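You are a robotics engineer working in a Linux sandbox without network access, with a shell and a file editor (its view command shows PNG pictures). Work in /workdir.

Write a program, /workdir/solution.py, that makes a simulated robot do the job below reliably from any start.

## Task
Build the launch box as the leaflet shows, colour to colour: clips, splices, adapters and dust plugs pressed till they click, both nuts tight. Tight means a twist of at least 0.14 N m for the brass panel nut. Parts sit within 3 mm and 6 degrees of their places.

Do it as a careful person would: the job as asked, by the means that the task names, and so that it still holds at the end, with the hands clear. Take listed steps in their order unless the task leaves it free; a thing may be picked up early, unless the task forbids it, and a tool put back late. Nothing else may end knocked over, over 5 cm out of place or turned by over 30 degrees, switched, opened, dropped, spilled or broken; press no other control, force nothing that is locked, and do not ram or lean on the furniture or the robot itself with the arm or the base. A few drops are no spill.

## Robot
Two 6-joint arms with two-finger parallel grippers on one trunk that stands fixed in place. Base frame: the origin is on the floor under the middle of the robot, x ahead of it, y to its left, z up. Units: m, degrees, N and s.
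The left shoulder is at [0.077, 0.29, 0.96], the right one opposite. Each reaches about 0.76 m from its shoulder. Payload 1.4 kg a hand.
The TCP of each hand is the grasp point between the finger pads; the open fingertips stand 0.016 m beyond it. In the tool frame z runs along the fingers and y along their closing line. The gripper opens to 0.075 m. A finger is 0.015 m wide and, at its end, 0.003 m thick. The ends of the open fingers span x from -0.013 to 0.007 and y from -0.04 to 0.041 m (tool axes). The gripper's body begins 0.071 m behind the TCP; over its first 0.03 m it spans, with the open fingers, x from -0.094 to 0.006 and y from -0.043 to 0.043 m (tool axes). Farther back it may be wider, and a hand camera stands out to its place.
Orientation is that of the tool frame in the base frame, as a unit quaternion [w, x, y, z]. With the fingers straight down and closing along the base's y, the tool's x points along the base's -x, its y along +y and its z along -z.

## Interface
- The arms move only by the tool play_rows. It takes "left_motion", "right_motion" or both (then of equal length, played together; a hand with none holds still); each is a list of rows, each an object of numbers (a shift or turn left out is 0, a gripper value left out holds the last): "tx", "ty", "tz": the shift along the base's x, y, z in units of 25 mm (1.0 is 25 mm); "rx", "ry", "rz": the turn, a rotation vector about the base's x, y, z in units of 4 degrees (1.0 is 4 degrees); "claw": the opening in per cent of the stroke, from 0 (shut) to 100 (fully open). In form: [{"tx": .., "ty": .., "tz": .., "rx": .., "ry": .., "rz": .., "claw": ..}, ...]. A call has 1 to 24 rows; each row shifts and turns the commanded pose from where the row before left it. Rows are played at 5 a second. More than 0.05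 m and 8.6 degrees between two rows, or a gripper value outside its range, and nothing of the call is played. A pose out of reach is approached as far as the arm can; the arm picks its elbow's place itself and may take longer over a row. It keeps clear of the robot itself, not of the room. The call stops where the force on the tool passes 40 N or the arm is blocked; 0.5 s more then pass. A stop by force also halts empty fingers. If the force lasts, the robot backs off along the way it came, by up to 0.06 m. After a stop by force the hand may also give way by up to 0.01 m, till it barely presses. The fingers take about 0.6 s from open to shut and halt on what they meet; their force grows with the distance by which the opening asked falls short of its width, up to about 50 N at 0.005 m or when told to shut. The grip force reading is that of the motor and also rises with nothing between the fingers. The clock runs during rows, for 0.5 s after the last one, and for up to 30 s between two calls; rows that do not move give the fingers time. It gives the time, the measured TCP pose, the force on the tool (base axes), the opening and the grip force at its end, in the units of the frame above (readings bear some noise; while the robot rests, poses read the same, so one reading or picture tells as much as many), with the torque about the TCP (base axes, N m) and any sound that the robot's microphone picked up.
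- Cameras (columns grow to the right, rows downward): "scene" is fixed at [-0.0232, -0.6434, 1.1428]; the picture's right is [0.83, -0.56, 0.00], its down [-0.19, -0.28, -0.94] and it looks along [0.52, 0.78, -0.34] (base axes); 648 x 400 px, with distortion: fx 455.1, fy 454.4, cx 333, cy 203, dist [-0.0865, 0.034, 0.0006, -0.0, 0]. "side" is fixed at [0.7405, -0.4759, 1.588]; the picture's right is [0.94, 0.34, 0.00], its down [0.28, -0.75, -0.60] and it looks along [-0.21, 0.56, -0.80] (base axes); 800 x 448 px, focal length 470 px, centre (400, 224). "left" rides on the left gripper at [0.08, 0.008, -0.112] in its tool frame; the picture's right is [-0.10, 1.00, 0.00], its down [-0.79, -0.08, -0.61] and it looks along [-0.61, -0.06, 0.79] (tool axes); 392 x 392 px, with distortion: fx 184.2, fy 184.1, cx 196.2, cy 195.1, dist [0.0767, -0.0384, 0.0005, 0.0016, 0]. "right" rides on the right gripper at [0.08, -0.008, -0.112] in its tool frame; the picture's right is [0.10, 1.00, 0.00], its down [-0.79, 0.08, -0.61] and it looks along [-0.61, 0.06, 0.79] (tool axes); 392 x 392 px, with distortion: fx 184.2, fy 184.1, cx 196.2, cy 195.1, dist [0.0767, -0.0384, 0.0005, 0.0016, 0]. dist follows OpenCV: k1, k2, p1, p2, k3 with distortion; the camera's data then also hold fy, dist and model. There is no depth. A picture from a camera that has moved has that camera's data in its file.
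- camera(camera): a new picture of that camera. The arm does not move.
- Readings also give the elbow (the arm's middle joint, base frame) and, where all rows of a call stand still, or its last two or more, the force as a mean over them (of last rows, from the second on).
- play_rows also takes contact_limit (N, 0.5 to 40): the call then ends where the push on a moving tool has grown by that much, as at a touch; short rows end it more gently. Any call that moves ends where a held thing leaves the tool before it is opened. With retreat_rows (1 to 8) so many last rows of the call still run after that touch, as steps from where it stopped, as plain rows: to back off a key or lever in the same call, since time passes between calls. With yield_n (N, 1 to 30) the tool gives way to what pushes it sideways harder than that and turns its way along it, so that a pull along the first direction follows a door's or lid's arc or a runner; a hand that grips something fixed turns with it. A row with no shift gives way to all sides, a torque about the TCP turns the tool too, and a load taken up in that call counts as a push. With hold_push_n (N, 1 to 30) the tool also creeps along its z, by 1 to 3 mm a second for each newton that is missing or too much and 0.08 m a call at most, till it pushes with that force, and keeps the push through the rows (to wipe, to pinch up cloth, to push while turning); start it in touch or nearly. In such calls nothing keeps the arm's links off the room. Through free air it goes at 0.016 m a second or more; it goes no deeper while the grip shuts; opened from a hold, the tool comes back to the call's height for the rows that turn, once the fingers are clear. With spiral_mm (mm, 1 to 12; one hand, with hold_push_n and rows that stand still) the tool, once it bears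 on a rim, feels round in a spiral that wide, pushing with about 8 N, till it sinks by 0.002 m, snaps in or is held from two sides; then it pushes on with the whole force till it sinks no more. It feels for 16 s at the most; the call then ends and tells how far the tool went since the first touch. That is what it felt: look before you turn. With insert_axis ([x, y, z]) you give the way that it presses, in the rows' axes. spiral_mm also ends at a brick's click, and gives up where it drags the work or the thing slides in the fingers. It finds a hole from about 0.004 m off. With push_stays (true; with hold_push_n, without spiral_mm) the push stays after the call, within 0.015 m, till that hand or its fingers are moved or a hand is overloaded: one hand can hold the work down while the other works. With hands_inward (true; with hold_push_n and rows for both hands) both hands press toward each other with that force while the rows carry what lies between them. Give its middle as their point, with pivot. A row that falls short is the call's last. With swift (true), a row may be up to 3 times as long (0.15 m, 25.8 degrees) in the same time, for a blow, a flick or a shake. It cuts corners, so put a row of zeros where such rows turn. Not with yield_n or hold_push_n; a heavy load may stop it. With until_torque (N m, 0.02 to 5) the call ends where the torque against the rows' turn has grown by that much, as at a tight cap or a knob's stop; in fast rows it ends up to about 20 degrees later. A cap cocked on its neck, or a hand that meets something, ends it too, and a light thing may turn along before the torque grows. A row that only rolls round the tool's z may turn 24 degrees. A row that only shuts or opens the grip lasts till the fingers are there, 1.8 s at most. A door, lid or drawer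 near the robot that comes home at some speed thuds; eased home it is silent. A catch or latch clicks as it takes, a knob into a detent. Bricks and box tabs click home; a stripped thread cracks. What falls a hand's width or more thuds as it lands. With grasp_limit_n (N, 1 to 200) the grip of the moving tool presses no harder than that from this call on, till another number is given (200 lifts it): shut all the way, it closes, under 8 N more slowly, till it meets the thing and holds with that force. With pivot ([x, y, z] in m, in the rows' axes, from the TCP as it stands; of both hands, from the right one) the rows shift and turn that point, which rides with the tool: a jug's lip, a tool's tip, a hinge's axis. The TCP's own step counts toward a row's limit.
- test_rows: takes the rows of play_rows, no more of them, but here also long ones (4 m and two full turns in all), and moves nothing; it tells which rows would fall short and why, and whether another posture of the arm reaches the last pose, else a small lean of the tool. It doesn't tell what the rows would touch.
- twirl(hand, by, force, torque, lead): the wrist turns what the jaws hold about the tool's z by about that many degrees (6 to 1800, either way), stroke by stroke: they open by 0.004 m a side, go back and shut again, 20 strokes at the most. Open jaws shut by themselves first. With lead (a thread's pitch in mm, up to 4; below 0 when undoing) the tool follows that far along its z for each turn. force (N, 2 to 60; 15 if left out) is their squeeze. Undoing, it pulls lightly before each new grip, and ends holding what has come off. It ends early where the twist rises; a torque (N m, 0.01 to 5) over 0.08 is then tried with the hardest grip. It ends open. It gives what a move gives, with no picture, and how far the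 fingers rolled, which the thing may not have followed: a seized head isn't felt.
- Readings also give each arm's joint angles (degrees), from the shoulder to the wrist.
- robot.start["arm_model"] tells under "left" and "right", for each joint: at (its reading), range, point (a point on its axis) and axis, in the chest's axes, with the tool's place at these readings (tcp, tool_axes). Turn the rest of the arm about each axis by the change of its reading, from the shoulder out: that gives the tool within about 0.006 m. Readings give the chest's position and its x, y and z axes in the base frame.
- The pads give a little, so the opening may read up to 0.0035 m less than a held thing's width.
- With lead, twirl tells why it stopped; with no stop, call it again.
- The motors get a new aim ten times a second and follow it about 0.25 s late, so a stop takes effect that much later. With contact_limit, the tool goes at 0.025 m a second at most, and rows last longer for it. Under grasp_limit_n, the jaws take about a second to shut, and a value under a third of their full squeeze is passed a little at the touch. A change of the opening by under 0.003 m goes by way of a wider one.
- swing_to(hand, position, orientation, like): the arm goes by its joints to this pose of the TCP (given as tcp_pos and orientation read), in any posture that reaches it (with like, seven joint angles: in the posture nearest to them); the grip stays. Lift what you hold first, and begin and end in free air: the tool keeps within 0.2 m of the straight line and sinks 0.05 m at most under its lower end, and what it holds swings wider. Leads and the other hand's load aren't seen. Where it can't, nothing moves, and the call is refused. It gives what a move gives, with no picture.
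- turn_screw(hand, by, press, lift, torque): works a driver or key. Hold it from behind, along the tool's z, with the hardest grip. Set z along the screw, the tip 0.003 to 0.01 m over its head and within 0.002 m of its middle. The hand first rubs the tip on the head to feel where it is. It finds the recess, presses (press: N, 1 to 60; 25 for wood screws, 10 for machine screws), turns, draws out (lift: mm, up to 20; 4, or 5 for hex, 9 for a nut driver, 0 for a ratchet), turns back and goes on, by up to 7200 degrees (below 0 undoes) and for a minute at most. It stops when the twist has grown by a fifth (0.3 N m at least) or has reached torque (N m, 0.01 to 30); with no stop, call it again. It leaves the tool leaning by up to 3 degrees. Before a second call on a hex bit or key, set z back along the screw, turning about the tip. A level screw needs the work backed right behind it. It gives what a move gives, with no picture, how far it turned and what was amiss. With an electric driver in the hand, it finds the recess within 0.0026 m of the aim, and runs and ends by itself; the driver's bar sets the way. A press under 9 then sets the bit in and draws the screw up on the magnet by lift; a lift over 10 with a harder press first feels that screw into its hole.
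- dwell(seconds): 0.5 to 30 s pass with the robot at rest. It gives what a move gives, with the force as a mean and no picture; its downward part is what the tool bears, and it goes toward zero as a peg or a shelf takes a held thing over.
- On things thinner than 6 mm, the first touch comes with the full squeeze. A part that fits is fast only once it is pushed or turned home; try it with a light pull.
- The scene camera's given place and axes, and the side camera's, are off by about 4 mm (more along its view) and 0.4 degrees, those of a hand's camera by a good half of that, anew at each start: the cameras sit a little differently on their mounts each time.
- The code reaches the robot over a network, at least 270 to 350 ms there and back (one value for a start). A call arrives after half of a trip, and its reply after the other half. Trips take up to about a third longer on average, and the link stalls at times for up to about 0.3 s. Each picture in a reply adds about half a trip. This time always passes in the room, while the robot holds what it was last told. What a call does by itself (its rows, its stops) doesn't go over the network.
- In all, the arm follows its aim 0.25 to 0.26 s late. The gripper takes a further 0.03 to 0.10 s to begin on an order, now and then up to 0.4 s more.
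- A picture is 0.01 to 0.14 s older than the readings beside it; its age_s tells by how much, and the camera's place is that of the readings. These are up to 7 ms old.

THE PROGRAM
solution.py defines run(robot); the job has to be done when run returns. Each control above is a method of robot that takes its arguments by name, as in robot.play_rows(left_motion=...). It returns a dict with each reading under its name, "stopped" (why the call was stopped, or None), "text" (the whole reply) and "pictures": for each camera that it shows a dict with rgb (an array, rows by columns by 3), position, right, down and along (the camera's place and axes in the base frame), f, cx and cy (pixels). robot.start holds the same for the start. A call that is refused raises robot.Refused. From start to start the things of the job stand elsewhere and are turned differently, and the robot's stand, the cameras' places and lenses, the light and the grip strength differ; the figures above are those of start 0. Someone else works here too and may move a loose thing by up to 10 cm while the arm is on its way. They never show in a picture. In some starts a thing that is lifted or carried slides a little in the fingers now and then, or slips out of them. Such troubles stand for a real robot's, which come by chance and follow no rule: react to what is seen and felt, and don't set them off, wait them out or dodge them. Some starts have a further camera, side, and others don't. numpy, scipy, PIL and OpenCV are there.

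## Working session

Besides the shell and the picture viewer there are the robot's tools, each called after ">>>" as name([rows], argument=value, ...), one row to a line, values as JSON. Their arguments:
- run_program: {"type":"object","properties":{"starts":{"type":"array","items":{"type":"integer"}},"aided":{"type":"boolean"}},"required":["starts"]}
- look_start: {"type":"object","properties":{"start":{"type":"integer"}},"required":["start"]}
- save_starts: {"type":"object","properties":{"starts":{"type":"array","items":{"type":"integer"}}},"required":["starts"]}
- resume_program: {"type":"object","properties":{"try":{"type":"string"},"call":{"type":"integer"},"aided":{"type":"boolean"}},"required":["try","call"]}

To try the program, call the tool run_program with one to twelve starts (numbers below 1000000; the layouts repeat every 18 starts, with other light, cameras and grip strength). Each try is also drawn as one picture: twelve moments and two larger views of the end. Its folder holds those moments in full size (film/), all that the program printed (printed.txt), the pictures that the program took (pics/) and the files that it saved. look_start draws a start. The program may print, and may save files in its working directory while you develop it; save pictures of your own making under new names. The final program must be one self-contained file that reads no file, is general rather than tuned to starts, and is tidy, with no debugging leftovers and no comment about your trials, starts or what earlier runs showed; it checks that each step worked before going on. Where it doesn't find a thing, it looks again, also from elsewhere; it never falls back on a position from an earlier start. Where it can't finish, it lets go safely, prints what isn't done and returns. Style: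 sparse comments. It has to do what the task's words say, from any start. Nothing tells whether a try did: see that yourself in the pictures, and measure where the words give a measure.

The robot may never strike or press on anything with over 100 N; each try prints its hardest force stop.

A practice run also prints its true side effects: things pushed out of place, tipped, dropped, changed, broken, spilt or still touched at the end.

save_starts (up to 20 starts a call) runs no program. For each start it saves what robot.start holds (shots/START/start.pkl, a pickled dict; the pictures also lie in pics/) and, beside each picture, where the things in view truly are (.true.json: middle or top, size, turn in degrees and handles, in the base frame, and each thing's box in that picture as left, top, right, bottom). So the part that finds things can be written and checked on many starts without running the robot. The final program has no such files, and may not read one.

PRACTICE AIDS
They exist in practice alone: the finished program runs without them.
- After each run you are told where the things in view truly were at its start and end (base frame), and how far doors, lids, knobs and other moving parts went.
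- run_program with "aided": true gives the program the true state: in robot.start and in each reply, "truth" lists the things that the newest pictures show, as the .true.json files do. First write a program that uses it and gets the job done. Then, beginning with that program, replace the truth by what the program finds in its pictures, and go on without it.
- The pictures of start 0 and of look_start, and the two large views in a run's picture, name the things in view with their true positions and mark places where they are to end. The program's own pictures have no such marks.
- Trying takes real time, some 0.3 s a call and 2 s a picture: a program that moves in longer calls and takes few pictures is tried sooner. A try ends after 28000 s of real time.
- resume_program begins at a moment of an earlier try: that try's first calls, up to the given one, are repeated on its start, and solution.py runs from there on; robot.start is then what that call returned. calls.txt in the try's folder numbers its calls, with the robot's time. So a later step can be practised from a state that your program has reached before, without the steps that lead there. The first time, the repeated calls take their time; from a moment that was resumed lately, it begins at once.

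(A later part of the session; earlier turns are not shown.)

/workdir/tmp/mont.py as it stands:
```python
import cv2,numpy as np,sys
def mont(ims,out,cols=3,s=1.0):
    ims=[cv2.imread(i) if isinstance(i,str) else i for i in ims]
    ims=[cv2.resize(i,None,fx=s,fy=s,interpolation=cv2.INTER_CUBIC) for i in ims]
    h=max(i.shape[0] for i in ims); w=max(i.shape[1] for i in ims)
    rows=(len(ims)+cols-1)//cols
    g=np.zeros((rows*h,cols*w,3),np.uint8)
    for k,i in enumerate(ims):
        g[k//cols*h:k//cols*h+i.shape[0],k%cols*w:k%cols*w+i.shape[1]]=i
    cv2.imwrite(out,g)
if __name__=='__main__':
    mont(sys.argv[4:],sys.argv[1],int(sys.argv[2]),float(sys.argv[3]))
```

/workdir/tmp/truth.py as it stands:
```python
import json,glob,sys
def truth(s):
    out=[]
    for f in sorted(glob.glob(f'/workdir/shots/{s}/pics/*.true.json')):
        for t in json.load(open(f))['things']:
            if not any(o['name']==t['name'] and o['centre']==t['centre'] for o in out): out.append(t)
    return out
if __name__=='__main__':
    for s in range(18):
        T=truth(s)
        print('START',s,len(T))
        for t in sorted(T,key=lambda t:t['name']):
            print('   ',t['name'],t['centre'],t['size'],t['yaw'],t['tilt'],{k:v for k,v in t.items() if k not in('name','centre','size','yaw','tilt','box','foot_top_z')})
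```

```bash
cd /workdir; cat src/g_job.py
```

```text
# ---------------------------------------------------------------- the job

NEWTONS = dict(case=6.0, panel=2.0)
CLOSE_UP, OVERVIEW = (0.18, 0.22, 0.27, 0.32), (0.28, 0.32)
POISE = 7 * MM
TIGHT = 0.18
TRIES = 12
FINE = dict(joints=(0, 3, 4, 5), later=(1,))
UNSTEADY = np.repeat([5 * MM, rad(3)], 3)
CLICKING = ('clip', 'splice', 'adapter', 'plug')


def tolerances(shift, tilt, yaw):
    return 1 / np.r_[[shift * MM] * 3, rad([tilt, tilt, yaw])]


class Job:
    """The left arm fits all parts; the right one brings those that lie out of its reach."""

    def __init__(self, robot):
        self.rig, self.bench = Rig(), Bench()
        self.left, self.right = Arm(robot, 'left', self.rig), Arm(robot, 'right', self.rig)
        self.active, self.setbacks = None, 0
        self.todo, self.fitted = list(STEPS), {}
        self.rng = np.random.default_rng(0)

    # ------------------------------------------------------------ moving about and looking

    def park(self, arm):
        rest = READY - FREE[0] * SIGN[arm.side] * rad(50)
        arm.sweep(route(self.bench, arm, arm.tool_at(rest, 0), STROKE), STROKE)

    def travel(self, arm, goal, opening=None):
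        if self.active is not arm:
            self.park(self.left if arm is self.right else self.right)
            self.active = arm
        stops = route(self.bench, arm, goal, max(arm.width, opening or 0))
        sag = (arm.lag - arm.stiction)[:, 0]
        arm.sweep([q + sag for q in stops], opening, 0.03 if arm.load else 0.045)

    def look_at(self, arm, target, distances=CLOSE_UP, unlike=None):
        for T in viewpoints(self.bench, arm, target, distances, unlike):
            self.travel(arm, T, STROKE)
            return arm.look()
        return None

    def arms_for(self, X):
        return sorted((self.left, self.right), key=lambda a: norm(X - a.base) - 0.1 * (a is self.left and norm(X - a.base) < 0.62))

    def scan(self, arm):
        """Views that between them show the arm's side of the table twice."""
        X = CELLS[::4, ::4].reshape(-1, 3)
        X = X[(abs(X[:, 0] - 0.52) < 0.23) & (abs(X[:, 1] - 0.13) < 0.55) & (SIGN[arm.side] * (X[:, 1] - 0.04) < 0)]
        need, near = np.full(len(X), 2), np.exp(-(norm(X[:, None] - X, axis=2) / 0.1) ** 2)
        for _ in range(14):
            gain = (need > 0) * (near @ np.maximum(need, 0))
            if gain.max() < 5:
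                return
            target = X[np.argmax(gain * self.rng.uniform(0.8, 1, len(X)) / (0.5 + norm(X - arm.tool[:3, 3], axis=1)))]
            view = self.look_at(arm, target, OVERVIEW)
            need[norm(X - target, axis=1) < 0.03] = 0
            if view:
                yield view
                eye, view.hidden = view.T[:3, 3], grown(view.hand, 10)
                need -= view.shows(view.pixel(X), 12) & (norm(X - eye, axis=1) < 0.38) & self.bench.open_to(eye, X, 0.02)

    def calibrate(self, arm, count):
        views, taken = [], 0
        for _ in range(3):
            for T in calibration_poses(arm, self.bench.case.centre, max(count - taken, 2), self.rng):
                self.travel(arm, T, STROKE)
                views.append(arm.look())
                taken += self.bench.calibrate(views[-1])
            if taken >= count - 1:
                return views
        raise Trouble(f'the {arm.side} hand does not see the case well')

    def survey(self):
        bench, views = self.bench, []
        for arm in (self.left, self.right):
            for view in self.scan(arm):
                bench.calibrate(view)
                views.append(view)
            if bench.case.local is not None:
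                views += self.calibrate(arm, 7)
        if len(bench.frames) < 2:
            raise Trouble('the case or the panel is not to be seen')
        for view in views:
            view.arm.locate(view)
        for frame in bench.frames:
            frame.put(self.rig.place(frame.kind))
        bench.measure(views)
        bench.chart(views)
        for view in views:
            bench.notice(view)

    def search(self):
        """Looks over the whole table again, pausing after each view."""
        self.bench.strays = []
        for arm in sorted((self.left, self.right), key=lambda a: a is not self.active):
            for view in self.scan(arm):
                for frame in self.bench.frames[1 if self.bench.shut else 0:]:
                    self.bench.track(view, frame, least=200)
                self.bench.notice(view)
                yield view

    def locate(self, frame):
        """Takes a good look at case or panel; returns its pose as seen."""
        tried = np.full(3, np.inf)
        for _ in itertools.chain([None], self.search(), self.search()):
            if norm(frame.centre - tried) > 0.01:
                arm, view, tried = self.arms_for(frame.centre)[0], None, frame.centre
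                top = max(f.hull[:, 2].max() for f in self.bench.frames if f.spacing(frame.centre) < 0)
                for _ in range(3):
                    view = self.look_at(arm, np.r_[frame.centre[:2], top], (0.22, 0.27, 0.32), view)
                    T = view and self.bench.track(view, frame)
                    if T is not None:
                        self.bench.notice(view)
                        return T
        raise Trouble(f'the {frame.kind} is not to be seen')

    def inspect(self, part):
        """Takes two close looks at a part and its neighbours; forgets it if it is not there."""
        bench, centre = self.bench, part.centre
        for arm in self.arms_for(centre):
            first = self.look_at(arm, centre)
            second = first and self.look_at(arm, centre, unlike=first)
            if second:
                for view in (first, second):
                    bench.notice(view)
                if part in bench.parts and bench.identify(part, [first, second]):
                    for other in bench.loose:
                        if not other.known and other.spacing(part.centre) < part.girth + 0.035:
                            bench.identify(other, [first, second])
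                    return True
                break
        if part in bench.parts:
            bench.parts.remove(part)
            if second and bench.blob_of(second, part):
                bench.strays.append((part.hue, centre))
        return False

    def find(self, step):
        bench = self.bench
        if step.kind == 'panel':
            self.locate(bench.panel)
            return bench.panel
        for searches in range(3):
            for _ in self.search() if searches else [None]:
                for _ in range(8):
                    likely = [p for p in bench.loose if p.hue == step.hue and p.doubt(step.kind) < 4 + 2 * searches]
                    if not likely:
                        break
                    part = min(likely, key=lambda p: p.doubt(step.kind) + 3 * norm(p.centre - self.left.base))
                    if self.inspect(part) and part.kind == step.kind:
                        return part
            for part in bench.loose:
                part.known &= part.hue != step.hue or not searches
        raise Trouble(f'no loose {step.kind} of that colour is to be seen')

    # ------------------------------------------------------------ picking and placing

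    def line_up(self, arm, goal):
        if arm.q[2] < rad(80):
            arm.relax()
        arm.settle(goal, weight=tolerances(0.7, 1.5, 2), tolerance=1.3, tries=3, **FINE)

    def lower(self, arm, goal):
        """From poised to the goal; returns how far above it the hand has stayed."""
        self.line_up(arm, goal)
        for most in (0.03, 8 * MM, 4 * MM):
            height = arm.tool[2, 3] - goal[2, 3]
            if height < -1.5 * MM or 0.9 * MM < height < most:
                arm.dip(height - 0.2 * MM)
        return arm.tool[2, 3] - goal[2, 3]

    def land(self, arm, goal):
        """From poised to a goal at which hand or load should meet the table; tells whether it was felt."""
        self.line_up(arm, goal)
        return arm.touch_down([np.clip(arm.tool[2, 3] - goal[2, 3], 0, 0.02) + 2 * MM, 3.5 * MM])

    def poise(self, arm, goal, grip=np.eye(4)):
        """Brings the hand to where a dip ends at the goal."""
        above = arm.above(goal @ inv(grip), POISE)
        arm.glide(above)
        arm.settle(above @ grip, grip, tolerances(3, 4, 6), tries=3)

    def sight(self, arm, thing):
        """Corrects a thing's pose by a new look, which must show it about where it was."""
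        before, view = thing.T, arm.look()
        if thing.kind in SHAPE:
            hidden = not self.bench.in_plain_sight(view.T[:3, 3], thing.centre, 4 * MM)
            seen = hidden or self.bench.correct(view, thing) or view.steepness(thing.centre) < 0.22
        else:
            seen = self.bench.track(view, thing, least=60) is not None
        if not seen or apart(before, thing.T, 0.012, 15) > 1:
            self.bench.notice(view)
            raise Trouble(f'the {thing.kind} is not where it was')

    def rise(self, arm, height=0.035):
        goal = shifted(arm.tool, UP * min(height, TABLE + 0.13 - arm.tool[2, 3]))
        if goal[2, 3] - arm.tool[2, 3] > 5 * MM:
            arm.glide(goal, free_air=False)
        if goal[2, 3] - arm.tool[2, 3] > 0.012:
            arm.dip(arm.tool[2, 3] - goal[2, 3])
        arm.clear = True

    def approach(self, arm, thing, tool, opening):
        """Poises the hand over a thing, looking twice on the way; returns the tool's pose, corrected."""
        relative, tips = inv(thing.T) @ tool, apply(tool, [[0, y * opening / 2, TIP] for y in (-1, 0, 1)])
        near = [t for t in self.bench.things if t is thing or t.spacing(tips).min() < 0.018]
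        over = max(t.hull[:, 2].max() for t in near) + 0.018 - tips[1, 2]
        hover = shifted(tool, UP * over)
        self.travel(arm, hover if arm.strain(hover) < np.inf else arm.above(tool, over), opening)
        self.sight(arm, thing)
        goal = arm.within_reach(thing.T @ relative)
        if abs(gap(arm.tool, goal)[:3] @ goal[:3, 1]) > 2.5 * MM or len(near) > 1:
            arm.glide(shifted(goal, UP * over))
        self.poise(arm, goal)
        self.sight(arm, thing)
        return arm.within_reach(thing.T @ relative)

    def descend(self, arm, thing, goal, opening):
        """From poised down to the grasp; returns by how much the hand has missed it, inf if it is held up."""
        tips = apply(goal, fingers_at(opening))[:, 2].min() - TABLE - thing.lift
        landing = thing.grounded and tips < 2.5 * MM
        if landing:
            landed = self.land(arm, shifted(goal, -UP * tips))
            stay = arm.tool[2, 3] - goal[2, 3]
        else:
            landed, stay = False, self.lower(arm, goal)
        if stay > 3.5 * MM:
            return np.inf
        if landed or landing and stay + tips < 0:
            thing.put(shifted(thing.T, UP * (stay + tips)))
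            return 0.0
        arm.settle(goal, weight=tolerances(1.5, 90, 4), tries=1, joints=(0, 5))
        arm.relax()
        miss = gap(goal, arm.tool)[:3]
        return max(abs(miss @ goal[:3, 1]), abs(miss[2])) if thing.kind in SHAPE else 0.0

    def close_on(self, arm, thing, grasp):
        thing.failed.append(grasp.tool)
        relative, small = inv(thing.T) @ grasp.tool, thing.kind in SHAPE
        for tolerance in (3 * MM, 3 * MM, 8 * MM):
            goal = self.approach(arm, thing, thing.T @ relative, grasp.opening)
            if self.descend(arm, thing, goal, grasp.opening) < tolerance:
                break
            self.rise(arm)
        else:
            raise Trouble(f'the fingers do not get down beside the {thing.kind}')
        arm.grip(0, grasp_limit_n=35 if small else 200)
        least, most = grasp.width, grasp.width
        if small and not grasp.square:
            least, most = min(hold.width for hold in HOLDS[thing.kind]) * MM, thing.form.size[:2].max()
        if not max(0.5 * least, least - 6 * MM) < arm.width < most + 1.5 * MM:
            raise Trouble(f'the fingers have missed the {thing.kind}')
        thing.failed = []

    def take(self, arm, thing, grasp):
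        self.close_on(arm, thing, grasp)
        view = arm.look()
        if thing.kind in SHAPE:
            thing.put(pinched(thing, arm.tool, grasp.grip))
            if view.steepness(thing.centre) > 0.3:
                self.bench.correct(view, thing, turning=arm.width > 0.03)
        else:
            self.bench.track(view, thing, least=60, search=False)
        thing.origin, thing.local, thing.on = thing.T, inv(arm.tool) @ thing.T, arm
        thing.depth = self.depth_in_hand(view, thing)
        arm.load, arm.weight, arm.held_width = thing, NEWTONS.get(thing.kind, 0.0), arm.width
        self.rise(arm)
        self.feel(arm)

    def feel(self, arm):
        if arm.width < 0.5 * arm.held_width:
            raise Trouble(f'the {arm.load.kind} has slipped out')

    def let_go(self, arm, by):
        arm.relax()
        arm.grip(min(arm.width + by, STROKE))
        self.rise(arm)

    def release(self, arm, on=None, local=None):
        """Opens the hand and lifts it off; the load stays where it is, or in its seat on a frame."""
        thing = arm.load
        thing.local, thing.on = thing.T if on is None else local, on
        arm.load, arm.weight = None, 0.0
        self.let_go(arm, 0.008 if on else 0.012)

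    def depth_in_hand(self, view, part):
        """How far along the tool's z the view has a held part; nan if it is not made out."""
        kept = part.local
        seen = part.kind in SHAPE and self.bench.refit(view, part, rise=3, turns=[])
        depth, part.local = apply(part.local, part.form.middle)[2], kept
        return depth if seen else np.nan

    def set_down(self, arm, goal):
        bench, thing = self.bench, arm.load
        tool = goal @ inv(thing.local)
        self.travel(arm, shifted(tool, UP * 0.04))
        self.feel(arm)
        bench.notice(arm.look())
        footprint = apply(goal, outline(thing))
        if any(t.spacing(footprint).min() < 4 * MM for t in bench.loose):
            raise Trouble(f'the place for the {thing.kind} is not free')
        tool = shifted(tool, UP * (TABLE - apply(tool, np.r_[apply(thing.local, thing.form.hull), FINGER_PAIR, BODY])[:, 2].min()))
        arm.glide(arm.above(tool, POISE), free_air=not arm.weight)
        if arm.weight:
            arm.weight = 0.0
            arm.glide(tool, free_air=False)
        self.land(arm, tool)
        self.release(arm)
        thing.put(flat(*thing.T[:2, 3], yaw_of(thing.T)) if tilt_of(thing.T) < rad(25) else shifted(thing.T, -UP * thing.lift))

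    def make_way(self, thing, grasp):
        """Moves a part that lies on the thing or hinders the grasp; tells whether there was one."""
        riders = [p for p in self.bench.loose if p is not thing and p.known and p.lift > thing.lift + 4 * MM
                  and clearance(p.centre[None] - UP * (p.centre[2] - TABLE - p.lift), thing, 0.01) < 6 * MM]
        other = riders[0] if riders else grasp.blocker
< truncated lines 321-362 >
...and place.spacing(apply(t.T, outline(t))).min() < 0.012]
                if not blocking:
                    return
                if blocking[0] is bench.panel:
                    self.locate(bench.panel)
                if blocking[0] is bench.panel or self.inspect(blocking[0]):
                    self.shift(blocking[0], aside=True)
        raise Trouble(f'no place can be cleared for the {owner.kind}')

    def slide_case(self):
        """Slides the shut case back within reach by the panel's handle."""
        bench, arm, case = self.bench, self.left, self.bench.case
        spots, costs = places(bench, case, self.rng, False)
        costs += norm(spots[:, :2] - case.T[:2, 3], axis=1) / 0.01 + abs(wrap(spots[:, 2] - yaw_of(case.T))) / rad(5)
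        goal = flat(*spots[costs.argmin()])
        self.clear(Thing('place', T=goal, form=CASE), case)
        self.locate(case)
        options = [(g.cost + arm.strain(goal @ inv(case.T) @ g.tool), g) for g in grasps(bench, arm, bench.panel, 20, True)]
        if not options:
            raise Trouble('the handle is out of reach')
        self.close_on(arm, bench.panel, min(options, key=lambda o: o[0])[1])
        grip = inv(arm.tool) @ case.T
        aim = goal @ inv(grip)
        for _ in range(6):
            arm.glide(aim, 0.005, False)
            miss = (goal - arm.tool @ grip)[:3, 3] * [1, 1, 0]
            if norm(miss) < 5 * MM:
                break
            aim = shifted(aim, miss * min(1.0, 0.015 / norm(miss)))
        case.put(flat(*(arm.tool @ grip)[:2, 3], yaw_of(arm.tool @ grip)))
        self.let_go(arm, 0.012)

    def case_at_hand(self):
        seats = apply(self.bench.case.T, [s.seat[:3, 3] for s in self.todo])
        reach = norm((seats - self.left.base)[:, :2], axis=1)
        return abs(reach - 0.395).max() < (0.085 if self.bench.shut else 0.07)

    def bring_case(self):
        bench = self.bench
        self.locate(bench.case)
        for _ in range(4):
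            if self.case_at_hand():
                return
            if bench.shut:
                self.slide_case()
            else:
                self.shift(bench.case)
            self.locate(bench.case)
        raise Trouble('the case does not get within reach')

    def prepare(self):
        """Brings the case to hand and calibrates the left arm there."""
        self.bring_case()
        for frame in self.bench.frames:
            self.rig.reset(frame.kind, frame.T)
        for view in self.calibrate(self.left, 5):
            self.bench.notice(view)

    def fetch(self, step):
        """Gets the step's part into the left hand, held so that it can go into its seat."""
        bench, arm = self.bench, self.left
        for _ in range(9):
            thing = self.find(step)
            grasp = direct(bench, arm, thing, step)
            if grasp is None:
                self.shift(thing)
            elif not self.make_way(thing, grasp):
                if thing is bench.panel:
                    self.travel(arm, shifted(bench.case.T @ step.seat @ inv(grasp.grip), UP * 0.035), STROKE)
                    self.seat_frame(bench.case)
                return self.take(arm, thing, grasp)
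        raise Trouble(f'the {step.kind} does not get within reach')

    # ------------------------------------------------------------ fitting

    def seat_frame(self, frame, view=None):
        """The pose of case or panel as the left hand sees it from where it is."""
        arm = self.left
        if arm.load is self.bench.panel:
            M, score, _ = self.bench.spot(view or arm.look(), arm.load, [3 * MM] * 3 + [rad(3)] * 3, 60, False)
            if score < 0.58:
                raise Trouble('the panel has moved in the fingers')
            arm.load.local = arm.mount() @ M
            return frame.T
        before = frame.T
        F = self.bench.track(view or arm.look(), frame, least=60)
        if F is None or apart(before, F, 0.02, 12) > 1:
            raise Trouble(f'the {frame.kind} is not where it was')
        return F

    def fit(self, step):
        """Feels for the seat with light touches, guided by the camera, and sends the part home."""
        arm, frame = self.left, getattr(self.bench, step.frame)
        thing, entry = arm.load, ENTRY[step.kind] * MM
        seat = seating(self.bench, arm, step, thing.local, arm.width)[1]
        if seat is None:
            raise Trouble(f'the seat of the {step.kind} is out of reach')
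        mouth = shifted(seat, UP * entry)
        over = max(0.02, TABLE + 0.064 - (frame.T @ mouth)[2, 3])
        self.travel(arm, shifted(frame.T @ mouth, UP * over) @ inv(thing.local))
        self.feel(arm)
        view = arm.look()
        slid = self.depth_in_hand(view, thing) - thing.depth
        if slid > 2.5 * MM:
            thing.local = shifted(thing.local, UP * slid)
        F = self.seat_frame(frame, view)
        if over > 0.025:
            arm.glide(shifted(F @ mouth, UP * over) @ inv(thing.local))
        weight = tolerances(0.35, *((1.0, 0.25) if thing.kind == 'panel' else (1.3, 5 if thing.form.lathed else 1.2)))
        touches, deep, poised, arm.clicked = [], 0, False, False
        for attempt in range(14):
            tried = [(T @ thing.local - mouth)[:2, 3] / MM for T in touches]
            aim = shifted(mouth, np.r_[next_offset(tried, PLAY[step.kind]), 0] * MM)
            if not poised:
                self.poise(arm, F @ aim, thing.local)
            # The first joint has much backlash, so a turn of it is checked by another look.
            for _ in range(3):
                F, before = self.seat_frame(frame), arm.q[0]
                arm.settle(F @ aim, thing.local, weight, 1.0, 4, **FINE)
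                if abs(arm.q[0] - before) < rad(0.06) or arm.weight:
                    break
            arm.dip(thing.T[2, 3] - (F @ aim)[2, 3] + (0.012 if arm.weight else 0.007), thing.local)
            view = arm.look()
            F = self.seat_frame(frame, view)
            touches.append(inv(F) @ arm.tool)
            sunk = (mouth - touches[-1] @ thing.local)[2, 3]
            self.touched(step, aim, mouth, touches, sunk)
            if self.send_home(step, F @ seat, sunk, attempt):
                return self.leave(step, seat)
            self.feel(arm)
            if step.kind == 'panel' and self.bench.sight_stud(view, rad(0.45) * (attempt % 7) * (-1) ** attempt):
                F, touches = frame.T, []
            poised = self.back_off(F @ mouth)
            if step.kind in CLICKING and self.came_along(frame, seat):
                return self.leave(step, seat)
            deep += sunk > 0.7 * entry
            if step.kind in CLICKING and (attempt and sunk < -3 * MM or deep > 3):
                raise Trouble(f'the {step.kind} sits badly in the fingers')
            if -0.01 < sunk < 2.5 * MM and not attempt and step.kind not in ('splice', 'panel'):
                ray = unit(thing.local[:3, 3] - arm.camera[:3, 3])
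                thing.local = shifted(thing.local, -sunk * (0.7 * ray / ray[2] if sunk > -2.5 * MM else UP))
        raise Trouble(f'the {step.kind} does not go in')

    def leave(self, step, seat):
        arm, thing, clicked = self.left, self.left.load, self.left.clicked
        self.release(arm, getattr(self.bench, step.frame), shifted(seat, UP * ENTRY['nut'] * MM * (step.kind == 'nut')))
        if clicked and not arm.clicked:
            thing.local, thing.on = thing.T, None
            raise Trouble(f'the {step.kind} has popped out again')
        self.fitted[step.name] = thing

    def touched(self, *a):
        pass

    def back_off(self, mouth):
        """Lifts the part off its seat; tells whether it is still poised over it."""
        arm = self.left
        for _ in range(3):
            height = arm.load.T[2, 3] - mouth[2, 3]
            if height < 3.5 * MM:
                arm.dip(height - 0.8 * POISE, arm.load.local)
        miss = arm.correction(mouth, arm.load.local, tolerances(1, 1, 90), (), (1,))[1]
        return norm(miss / [4 * MM, 4 * MM, 1, 0.04, 0.04, 9]) < 1

    def came_along(self, frame, seat):
        """Tells whether the frame has risen with the part, which then went home unheard, and presses both down again."""
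        arm, view = self.left, self.left.look()
        M, score, _ = max((self.bench.spot(view, frame, UNSTEADY, 60, False, rise * MM) for rise in (0, 7, 14)), key=lambda f: f[1])
        if score > 0.5 and ((view.T @ M - frame.T) @ seat)[2, 3] < 4 * MM:
            return False
        arm.clicked = True
        arm.dip((arm.load.T - frame.T @ seat)[2, 3], arm.load.local)
        arm.push(15)
        arm.relax()
        return arm.clicked

    def holds_fast(self):
        """Tries the held part with a light pull."""
        arm = self.left
        arm.relax()
        before = arm.tool[2, 3]
        arm.dip(-6 * MM, arm.load.local)
        fast = arm.tool[2, 3] - before < 2.5 * MM
        if fast:
            arm.relax()
        return fast

    def send_home(self, step, seat, sunk, attempt):
        arm, thing = self.left, self.left.load

        def short():
            return thing.T[2, 3] - seat[2, 3]

        if step.kind == 'nut':
            start = shifted(arm.tool, -UP * 4 * MM)
            axis = thing.T[:3, 3]
            arm.roll(start, -STROKE_ANGLE, axis)
            if self.holds_fast():
                return True
            arm.roll(shifted(turned(start, -UP * STROKE_ANGLE, axis), UP * 0.014), STROKE_ANGLE, axis)
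            return False
        if step.kind in ('spool', 'panel'):
            if sunk > 2.5 * MM:
                arm.weight = 0.0
                arm.glide(shifted(arm.tool, -UP * short()), free_air=False)
                arm.weight = NEWTONS.get(step.kind, 0.0)
            return short() < (2 * MM if step.kind == 'panel' else 0.012)
        if sunk > 2 * MM or step.kind in ('clip', 'splice') and (attempt < 4 or sunk > MM):
            for force in (15, 25):
                if not arm.clicked and (force == 15 or short() < 0.6 * ENTRY[step.kind] * MM + MM):
                    arm.push(force)
        arm.relax()
        return arm.clicked

    def tighten(self, step):
        """Runs a started nut down in long strokes and, once it resists, proves its twist in short ones."""
        arm, nut = self.left, self.fitted[step.name]
        idle, firm = [0.085], 0

        def start_at(F, yaw):
            return hand_at((F @ nut.local)[:3, 3] + UP * 8 * MM, yaw, 0)

        def off_start(yaw):
            q = arm.solve(start_at(self.bench.case.T, yaw))
            return np.inf if q is None else abs(q[5] - STROKE_START)

        yaw = min(rad(range(0, 360, 3)), key=off_start)
        self.travel(arm, shifted(start_at(self.bench.case.T, yaw), UP * 0.025), 0.036)
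        self.poise(arm, start_at(self.seat_frame(self.bench.case), yaw))
        for _ in range(24):
            F = self.seat_frame(self.bench.case)
            start, axis = start_at(F, yaw), (F @ nut.local)[:3, 3]
            arm.settle(start, weight=tolerances(1.2, 2, 10), tries=2)
            arm.relax()
            arm.grip(0, grasp_limit_n=28 + 3 * firm)
            if arm.width < 0.016:
                self.bench.parts.remove(self.fitted.pop(step.name))
                raise Trouble('the nut has come off its stud')
            before = arm.q[5]
            reply = arm.roll(start, -rad(40) if firm else -STROKE_ANGLE, axis, until_torque=0.6 if firm else 0.28)
            angle, torque = arm.q[5] - before, reply['left_torque'][2]
            self.stroked(nut, angle, reply)
            nut.turned += angle
            nut.local = shifted(step.seat, UP * ENTRY['nut'] * MM * max(0.0, 1 - nut.turned / THREAD))
            resistance = torque - np.median(idle)
            if firm and resistance > TIGHT or firm == 5:
                return self.let_go(arm, 0.015)
            firm = firm + 1 if reply['stopped'] or resistance > 0.09 else 0
            idle += [torque] * (not firm)
            arm.relax()
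            arm.grip(0.036)
            arm.roll(turned(start, -UP * angle, axis), angle, axis, pace=0.12, swift=True)
        raise Trouble('the nut does not get tight')

    def stroked(self, *a):
        pass

    def check_panel(self):
        bench, view = self.bench, self.left.look()
        M, score, _ = bench.spot(view, bench.panel, UNSTEADY, 60, False)
        T = view.T @ M
        if score > 0.58 and apply(T, outline(bench.panel))[:, 2].max() > TABLE + (LEDGE + 4) * MM:
            bench.panel.on, bench.panel.local = None, flat(*T[:2, 3], yaw_of(T), T[2, 3])
            del self.fitted[PANEL_STEP.name]
            raise Trouble('the panel is not down on its ledges')

    # ------------------------------------------------------------ the whole

    def do(self, step):
        if self.setbacks in (3, 6):
            self.bench.chart(list(self.search()))
        if self.setbacks or not self.case_at_hand():
            self.bring_case()
        if step.name not in self.fitted:
            self.fetch(step)
            self.fit(step)
        if step.kind == 'panel':
            self.check_panel()
        if step.kind == 'nut':
            self.tighten(step)

    def recover(self):
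        """Frees both hands, setting down what they hold."""
        for arm in (self.left, self.right):
            thing = arm.load
            if thing:
                arm.grip(0)
                if arm.width < 0.5 * arm.held_width:
                    thing.local, thing.on = flat(*thing.T[:2, 3], yaw_of(thing.T)), None
                    arm.load, arm.weight = None, 0.0
                else:
                    self.rise(arm)
                    goal, grasp = thing.origin, Grasp(0, arm.tool, thing.local, arm.width + 0.012, arm.width)
                    with contextlib.suppress(Trouble):
                        goal = transfer(self.bench, self.left, [(arm, grasp)], thing, self.rng).goal
                    self.set_down(arm, goal)
            if arm.tool[2, 3] < TABLE + 0.11 and not arm.clear:
                self.let_go(arm, max(0.008, 0.02 - arm.width))

    def persist(self, action, *arguments):
        for attempt in range(TRIES):
            self.setbacks = attempt
            try:
                self.recover()
                return action(*arguments)
            except Trouble as trouble:
                if attempt == TRIES - 1:
                    print(f'Giving up: {trouble}.')
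                    raise
                print(f'Trying again: {trouble}.')

    def withdraw(self):
        for arm in (self.left, self.right):
            self.park(arm)

    def build(self):
        try:
            self.persist(self.survey)
            self.persist(self.prepare)
            while self.todo:
                self.persist(self.do, self.todo[0])
                self.todo.pop(0)
        except Trouble:
            print('Not done:', ', '.join(step.name for step in self.todo))
        with contextlib.suppress(Trouble):
            self.persist(self.withdraw)


def run(robot):
    Job(robot).build()
```

```bash
cd /workdir; sed -n '/take left splice\/7(427/,$p' runs/036_start64/trace.txt | grep -vE "^ +(weak|touch|stroke)" | cut -c1-160 | awk '/no loose plug/{c++} c<2' | tail -n 90; ls runs/036_start64 | head -50
```

```text
            -> True adapter/6(365,572,0.0 y90 t0)
 1526 #894  take left adapter/6(365,572,0.0 y90 t0) G(c2.5 p0 o27)
            -> width 10.5 grip [-2.91  0.12  1.27  0.    0.16  0.  ]
 1540 #904  fit blue adapter
  ! 922 play_rows None ['heard: snap']
 1568 #925 do green adapter
 1568 #925  inspect adapter/4(520,-207,-2.3 y0 t0)
            -> True adapter/4(520,-205,0.0 y0 t0)
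 1578 #930  shift adapter/4(520,-205,0.0 y0 t0)
 1578 #930   take right adapter/4(520,-205,0.0 y0 t0) G(c0.3 p10 o27)
             -> width 10.4 grip [-0.27 -0.02 -0.77  0.    0.21 -0.  ]
 1601 #947   set_down right 
 1615 #955  inspect adapter/4(342,18,0.0 y120 t0)
            -> True adapter/4(342,20,0.0 y120 t0)
 1628 #960  take left adapter/4(342,20,0.0 y120 t0) G(c3.0 p0 o27)
            -> width 10.7 grip [ 0.23 -0.52 -1.22  0.   -0.32  0.  ]
 1644 #970  fit green adapter
  ! 986 play_rows None ['heard: snap']
 1669 #989 do beige adapter
 1669 #989  inspect adapter/3(589,69,-0.1 y0 t0)
            -> True adapter/3(589,69,0.0 y12 t0)
 1674 #993  shift adapter/3(589,69,0.0 y12 t0)
 1674 #993   take left adapter/3(589,69,0.0 y12 t0) G(c1.5 p36 o27)
             -> width 10.5 grip [-3.53  1.26 -2.93  0.   -0.36 -0.  ]
 1715 #1024   set_down left 
 1728 #1032  inspect adapter/3(342,27,0.0 y15 t0)
            -> True adapter/3(342,27,0.0 y12 t0)
 1733 #1036  take left adapter/3(342,27,0.0 y12 t0) G(c2.4 p0 o27)
            -> width 10.5 grip [-1.79  0.42  0.64  0.    0.17  0.  ]
 1746 #1045  fit beige adapter
  ! 1059 play_rows None ['heard: snap']
 1770 #1062 do teal adapter
 1770 #1062  inspect adapter/5(564,-109,-0.5 y0 t0)
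            -> True adapter/5(565,-108,0.0 y23 t0)
 1784 #1067  shift adapter/5(565,-108,0.0 y23 t0)
 1784 #1067   take right adapter/5(565,-108,0.0 y23 t0) G(c0.7 p20 o27)
             -> width 10.4 grip [ 1.11  0.01 -0.02  0.    0.38  0.  ]
 1803 #1081   set_down right 
 1816 #1089  inspect adapter/5(339,26,0.0 y57 t0)
            -> True adapter/5(340,27,0.0 y56 t0)
 1830 #1096  take left adapter/5(340,27,0.0 y56 t0) G(c2.1 p0 o27)
            -> width 10.5 grip [-0.8  -0.38  0.75 -0.   -0.33 -0.  ]
 1847 #1106  fit teal adapter
  ! 1118 play_rows None ['heard: snap']
 1867 #1121 do blue dust plug
 1867 #1121  inspect plug/6(495,-14,6.8 y0 t0)
            -> True plug/6(499,-13,6.0 y96 t0)
 1875 #1127  shift plug/6(499,-13,6.0 y96 t0)
 1875 #1127   take right plug/6(499,-13,6.0 y96 t0) G(c0.9 p20 o22)
             -> width 4.8 grip [-2.02  0.91 -3.64  0.    0.06 -0.  ]
 1942 #1173   set_down right 
 1952 #1180  inspect plug/6(351,42,0.0 y58 t0)
            -> True plug/6(351,42,0.0 y58 t0)
 1967 #1187  take left plug/6(351,42,0.0 y58 t0) G(c2.3 p0 o22)
            -> width 4.9 grip [ 1.67 -0.16 -0.39 -0.   -0.05  0.  ]
 1985 #1198  fit blue dust plug
  ! 1220 play_rows None ['heard: snap']
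 2020 #1223 do green dust plug
 2020 #1223  inspect plug/4(521,-136,0.0 y0 t0)
            -> True plug/4(522,-135,0.0 y76 t0)
 2033 #1230  shift plug/4(522,-135,0.0 y76 t0)
 2033 #1230   take right plug/4(522,-135,0.0 y76 t0) G(c0.4 p10 o22)
             -> width 4.9 grip [ 0.24  0.67 -0.19 -0.   -0.17  0.  ]
 2051 #1241   set_down right 
 2065 #1250  inspect plug/4(349,37,0.0 y97 t0)
            -> True plug/4(350,38,0.0 y95 t0)
 2078 #1255  take left plug/4(350,38,0.0 y95 t0) G(c2.8 p0 o22)
            -> width 5.1 grip [-0.67 -0.41 -0.75 -0.    0.42 -0.  ]
 2098 #1268  fit green dust plug
  ! 1275 play_rows None ['heard: snap']
 2114 #1278 do beige dust plug
 2114 #1278  inspect plug/3(451,-147,-0.1 y0 t0)
            -> True plug/3(452,-146,0.0 y38 t0)
 2125 #1283  shift plug/3(452,-146,0.0 y38 t0)
 2125 #1283   take right plug/3(452,-146,0.0 y38 t0) G(c0.2 p10 o22)
             -> width 4.9 grip [-3.    0.54  0.51  0.    0.58 -0.  ]
 2143 #1295   set_down right 
 2155 #1302  inspect plug/3(336,4,0.0 y48 t0)
            -> True plug/3(338,5,0.0 y48 t0)
 2168 #1307  take left plug/3(338,5,0.0 y48 t0) G(c2.3 p0 o22)
            -> width 5.1 grip [ 0.05  0.    1.77  0.   -0.12  0.  ]
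 2189 #1320  fit beige dust plug
  ! 1331 play_rows None ['heard: snap']
 2210 #1334 do teal dust plug
 2210 #1334  inspect plug/5(525,263,-0.1 y0 t0)
            -> False plug/5(525,263,-0.1 y0 t0)
Trying again: no loose plug of that colour is to be seen.
 2365 #1419 do teal dust plug
 2365 #1419  bring_case 
 2365 #1419   locate case/None(471,209,0.0 y-87 t0)
calls.txt
film
film.png
log.pkl
pics
printed.txt
solution.py
st_1062.pkl
st_1121.pkl
st_121.pkl
st_1223.pkl
st_1278.pkl
st_1334.pkl
st_1419.pkl
st_1503.pkl
st_1595.pkl
st_160.pkl
st_1730.pkl
st_1817.pkl
st_1901.pkl
st_192.pkl
st_2036.pkl
st_2129.pkl
st_227.pkl
st_236.pkl
st_276.pkl
st_336.pkl
st_358.pkl
st_382.pkl
st_398.pkl
st_547.pkl
st_599.pkl
st_719.pkl
st_856.pkl
st_925.pkl
st_989.pkl
tr_1419.pkl
tr_1503.pkl
tr_1595.pkl
tr_1730.pkl
tr_1817.pkl
tr_1901.pkl
tr_2036.pkl
tr_2129.pkl
tr_2223.pkl
tr_233.pkl
tr_356.pkl
tr_379.pkl
tr_395.pkl
trace.txt
```

View /workdir/runs/036_start64/film.png

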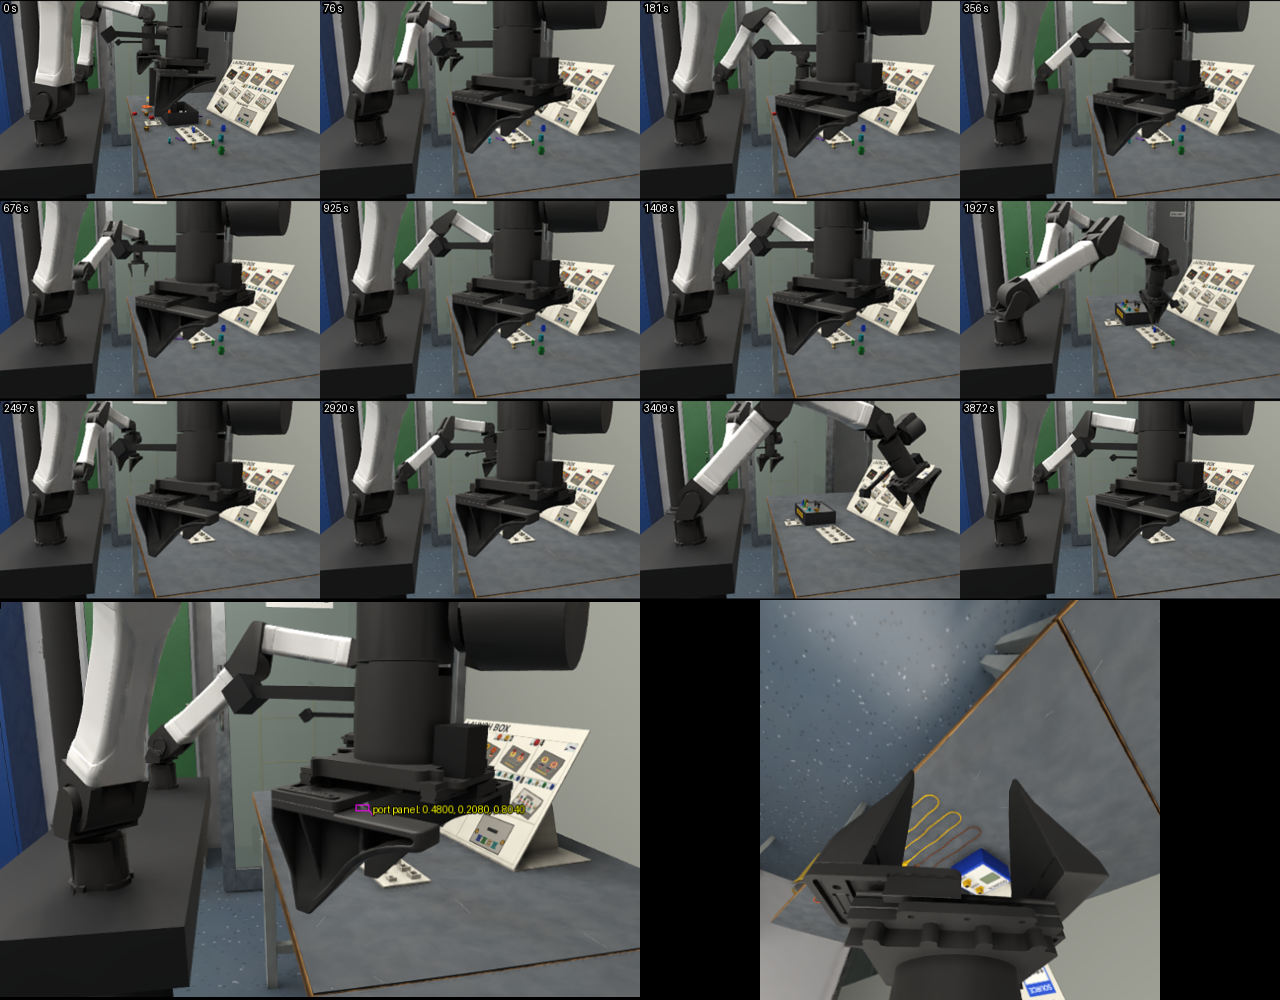

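```bash
cd /workdir; sed -n '1,75p' runs/036_start64/trace.txt | cut -c1-170; cat tmp/replay.py | head -80; cat tmp/t66.py; cat tmp/t39.py
```

```text
    0 #0 survey 
  case case/None(485,206,0.0 y91 t0) panel panel/None(550,413,0.0 y-3 t0) 
   clip/1(367,223,0.5 y0 t0) clip/1(298,308,3.3 y0 t0) spool/2(365,366,10.7 y0 t0) nut/3(350,276,3.4 y0 t0) splice/7(598,213,-0.9 y0 t0) spool/3(420,588,10.8 y0 t0) adapt
  141 #80 bring_case 
  141 #80  locate case/None(485,206,0.0 y91 t0)
  155 #84  shift case/None(485,205,0.0 y91 t0)
  155 #84   clear place/None(473,211,0.0 y-87 t0) case/None(485,205,0.0 y91 t0)
  155 #84   take left case/None(485,205,0.0 y91 t0) G(c1.0 p0 o19)
             -> width 2.7 grip [ 0.53 -0.09 -1.05 -0.12 -0.14 -0.09]
  171 #94   set_down left 
  192 #107   locate case/None(471,211,0.0 y-87 t0)
  195 #109  locate case/None(471,212,0.0 y-87 t0)
  212 #121 do yellow spool
  212 #121  inspect spool/3(420,588,10.8 y0 t0)
            -> True spool/3(421,591,0.0 y2 t0)
  219 #125  take left spool/3(421,591,0.0 y2 t0) G(c6.2 p0 o72)
            -> width 55.1 grip [-0.18  0.48 -0.4  -0.33  0.51 -0.62]
  243 #142  fit yellow spool
         touch 1 aim [0. 0.] at [1.11 0.03] out [-0.99 -0.12] rot [0.62 0.37 0.95] sunk 9.1 F [-9.1  0.5 -0.3] J6 -9
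  267 #160 do orange spool
  267 #160  inspect spool/2(365,366,10.7 y0 t0)
            -> True spool/2(365,367,0.0 y4 t0)
  273 #164  take left spool/2(365,367,0.0 y4 t0) G(c5.8 p0 o72)
            -> width 54.9 grip [-0.31  0.29 -0.17  0.12  0.08  0.05]
  287 #174  fit orange spool
            weak case 0.67 pic 64
            weak case 0.65 pic 65
         touch 1 aim [0. 0.] at [ 0.09 -0.21] out [0.21 0.98] rot [-0.2  -0.21 -0.87] sunk 6.0 F [-1.   0.1  1.3] J6 95
  312 #192 do clip on the yellow spool
  312 #192  inspect clip/1(298,308,2.4 y0 t0)
            -> True clip/1(297,310,0.0 y-3 t0)
  319 #196  take left clip/1(297,310,0.0 y-3 t0) G(c2.5 p0 o40)
            -> width 23.0 grip [ 1.64  0.26  1.37  0.03 -0.22  0.22]
  336 #209  fit clip on the yellow spool
         touch 1 aim [0. 0.] at [0.68 0.05] out [-0.11 -0.99] rot [-0.25 -0.2  -0.13] sunk 6.4 F [-7.  -0.8  2.6] J6 -81
  ! 224 play_rows None ['heard: snap']
  360 #227 do clip on the orange spool
  360 #227  inspect clip/1(367,223,0.5 y0 t0)
            -> True clip/1(367,223,0.0 y2 t0)
  366 #231  take left clip/1(367,223,0.0 y2 t0) G(c6.6 p0 o40)
Trying again: the clip is not where it was.
  375 #236 do clip on the orange spool
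  375 #236  bring_case 
  375 #236   locate case/None(470,212,0.0 y-87 t0)
  378 #238  inspect clip/1(319,231,4.2 y0 t0)
            -> True clip/1(317,230,0.0 y-5 t0)
  384 #242  take left clip/1(317,230,0.0 y-5 t0) G(c3.0 p0 o40)
            -> width 22.8 grip [ 0.69  0.07  1.2  -0.15  0.1  -0.02]
  399 #253  fit clip on the orange spool
         touch 1 aim [0. 0.] at [ 0.04 -0.6 ] out [-0.23  0.97] rot [-0.48  0.38  3.58] sunk 5.2 F [-7.2  2.1  2. ] J6 69
  ! 273 play_rows None ['heard: snap']
  429 #276 do splice 1
  429 #276  inspect splice/7(597,213,-0.3 y0 t0)
            -> True splice/7(596,215,0.0 y140 t0)
  435 #280  shift splice/7(596,215,0.0 y140 t0)
  435 #280   take left splice/7(596,215,0.0 y140 t0) G(c1.1 p20 o22)
             -> width 5.3 grip [-1.82 -0.05  2.06  0.    0.86  0.  ]
  454 #293   set_down left 
  469 #302  inspect splice/7(400,507,0.0 y-156 t0)
            -> True splice/7(399,507,0.0 y24 t0)
  475 #306  take left splice/7(399,507,0.0 y24 t0) G(c5.8 p0 o22)
            -> width 5.4 grip [-1.05  0.25  2.07 -0.   -0.3  -0.  ]
  489 #316  fit splice 1
  ! 332 swing_to None ['heard: snap']
         touch 1 aim [0. 0.] at [-0.41 -0.1 ] out [ 0.22 -0.97] rot [0.44 0.18 1.11] sunk 5.7 F [-1.5  0.7  1.8] J6 -99
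  514 #336 do splice 2
  514 #336  inspect splice/7(426,-61,-1.2 y0 t0)
            -> True splice/7(427,-63,0.0 y128 t90)
  523 #341  shift splice/7(427,-63,0.0 y128 t90)
  523 #341   take left splice/7(427,-63,0.0 y128 t90) G(c12.3 p43 o57)
  ! 355 play_rows stopped in row 1 (left hand): the force on the tool passed its limit at 40 N (the readings are from after the stop); the commanded pose is now the measu
Trying again: the left arm stopped: stopped in row 1 (left hand): the force on the tool passed its limit at 40 N (the readings are from after the stop); the commanded pos
  550 #358 do splice 2
  550 #358  bring_case 
  550 #358   locate case/None(470,211,0.0 y-87 t0)
import sys, pickle, importlib.util, numpy as np, cv2
sys.path.insert(0,'/workdir/tmp')
from truth import truth
import glob
src='\n\n\n'.join(open(f).read() for f in sorted(glob.glob('/workdir/src/[a-h]_*.py')))
open('/tmp/S_replay.py','w').write(src)
spec = importlib.util.spec_from_file_location('S', '/tmp/S_replay.py'); S = importlib.util.module_from_spec(spec); sys.modules['S'] = S; spec.loader.exec_module(S)
from S import *
np.set_printoptions(precision=2, suppress=True, linewidth=200)
class R: pass
def load(run):
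    L=pickle.load(open(f'/workdir/runs/{run}/log.pkl','rb')); st=pickle.load(open(f'/workdir/runs/{run}/state.pkl','rb'))
    r=R(); r.start=st['start']; job=Job(r); return job,L,st
def mkview(job,l):
    v=View(l['pic']); v.arm=getattr(job,l['h']); v.q,v.lash,v.width=l['q'],l['lash'],l['width']; v.arm.locate(v); return v
def all_truth(L,s=None):
    out=[]
    for l in L:
        for t in l.get('truth') or []:
            if not any(o['name']==t['name'] and norm(np.array(o['centre'])-t['centre'])<.01 for o in out): out.append(t)
    return out
def thue(t):
    w=t['name'].split(); return CLASS.get(w[0]) or {'hub':RED,'mechanical':PURPLE}.get(w[0])
class Stub(Arm):
    def __init__(s, tool): s._t = tool; s.load = None
    tool = property(lambda s: s._t)
def logs(run): return pickle.load(open(f'/workdir/runs/{run}/log.pkl','rb'))
def scene(l):
    v = View(l['pic']); v.T, v.tool, v.width = l['T'], l['tool'], l['width']
    v.fingers = v.covered([apply(v.tool, X) for X in hand_pieces(v.width + 1.5 * MM)]); v.hand = v.hidden = grown(v.fingers, 3)
    b = Bench(); arm = Stub(v.tool); v.arm = arm
    for kind, hue, T, on in l['things']:
        t = getattr(b, kind) if kind in ('case', 'panel') else Thing(kind, hue); t.known = True
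        if kind not in ('case', 'panel'): b.parts.append(t)
        t.on = arm if on == 'held' else getattr(b, on) if on else None
        t.local = T if t.on is None else inv(v.tool if on == 'held' else t.on.T) @ T
        if on == 'held': arm.load = t
    return b, v, arm
U6 = np.repeat([MM, rad(1)], 3)
def resurvey(run, verbose=False):
    s = int(run.split('start')[1]); r = R(); r.start = pickle.load(open(f'/workdir/shots/{s}/start.pkl', 'rb')); job = Job(r); b = job.bench; views = []
    L = logs(run); n = next((i for i, l in enumerate(L) if 'things' in l and len(l['things']) > 5), len(L))
    for i, l in enumerate(L[:min(n, 36)]):
        v = mkview(job, l); ok = b.calibrate(v); views.append(v)
        if verbose: print(i, l['h'], l['tag'], ok, [(k, round(sc, 2)) for k, M, sc in l.get('spot', [])])
    for v in views: v.arm.locate(v)
    for f in b.frames: f.put(job.rig.place(f.kind))
    b.measure(views); b.chart(views)
    for i, v in enumerate(views):
        old = list(b.parts); b.notice(v)
        for p in b.parts:
            if p not in old: p.born = i
    return job, views, L
def overlay(b, view, k=2):
    img = cv2.resize(np.uint8(view.rgb), None, fx=k, fy=k, interpolation=cv2.INTER_CUBIC)
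    def dots(uv, c):
        for u, v in (uv + .5) * k - .5: cv2.circle(img, (int(u * 16), int(v * 16)), 10, c, -1, cv2.LINE_AA, 4)
    for f in b.frames:
        try: dots(view.pixel(apply(f.T, visible_edges(view, b.model(f), inv(view.T) @ f.T)[0])), (0, 255, 0))
        except Exception: pass
    for p in b.parts:
        if (p.centre - view.T[:3, 3]) @ view.T[:3, 2] > .03: dots(view.pixel(p.hull), (255, 255, 255) if p.on else (255, 0, 255))
    return img[..., ::-1].copy()
def state(run, name):
    for n in ('Spy',): setattr(S, n, object)
    return pickle.load(open(f'/workdir/runs/{run}/{name}.pkl', 'rb'))
def survey(s):
    L = pickle.load(open(f'/tmp/survey{s}.pkl', 'rb')); sc = [scene(l) for l in L]
    return sc[0][0], [x[1] for x in sc], L
from replay import *
run,a,b=sys.argv[1],int(sys.argv[2]),int(sys.argv[3]); L=logs(run)
for i,l in enumerate(L):
    if a<=l['n']<=b:
        tr=[(t['name'].split()[-1],np.array(t['centre'])*1e3,t['yaw'],t['tilt']) for t in l['truth'] or [] if any(k in t['name'] for k in sys.argv[4].split(','))]
        print(i,'#%d'%l['n'],l['tag'].split()[-1],'tip',(apply(l['tool'],[0,0,TIP])*1e3).round(1),[(k,round(float(s),2)) for k,M,s in l.get('spot',[])],' '.join('%s(%.0f,%.0f,%.0f y%.0f t%.0f)'%(n,*c,y,t) for n,c,y,t in tr))
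from replay import *
from mont import mont
ims=[]
for a in sys.argv[3:]:
    run,ii=a.split(':'); L=logs(run)
    for i in ii.split(','):
        l=L[int(i)]; b,v,arm=scene(l); k=int(sys.argv[2]); im=overlay(b,v,k); im=im[:300*k] if k<3 else im[110*k:230*k,136*k:256*k]; im=im.copy(); cv2.putText(im,f"{run[3:]}:{i} {l['tag']}",(3,14),0,.5,(255,255,255),1); ims.append(im)
mont(ims,'/workdir/tmp/a.png',int(sys.argv[1]))
```

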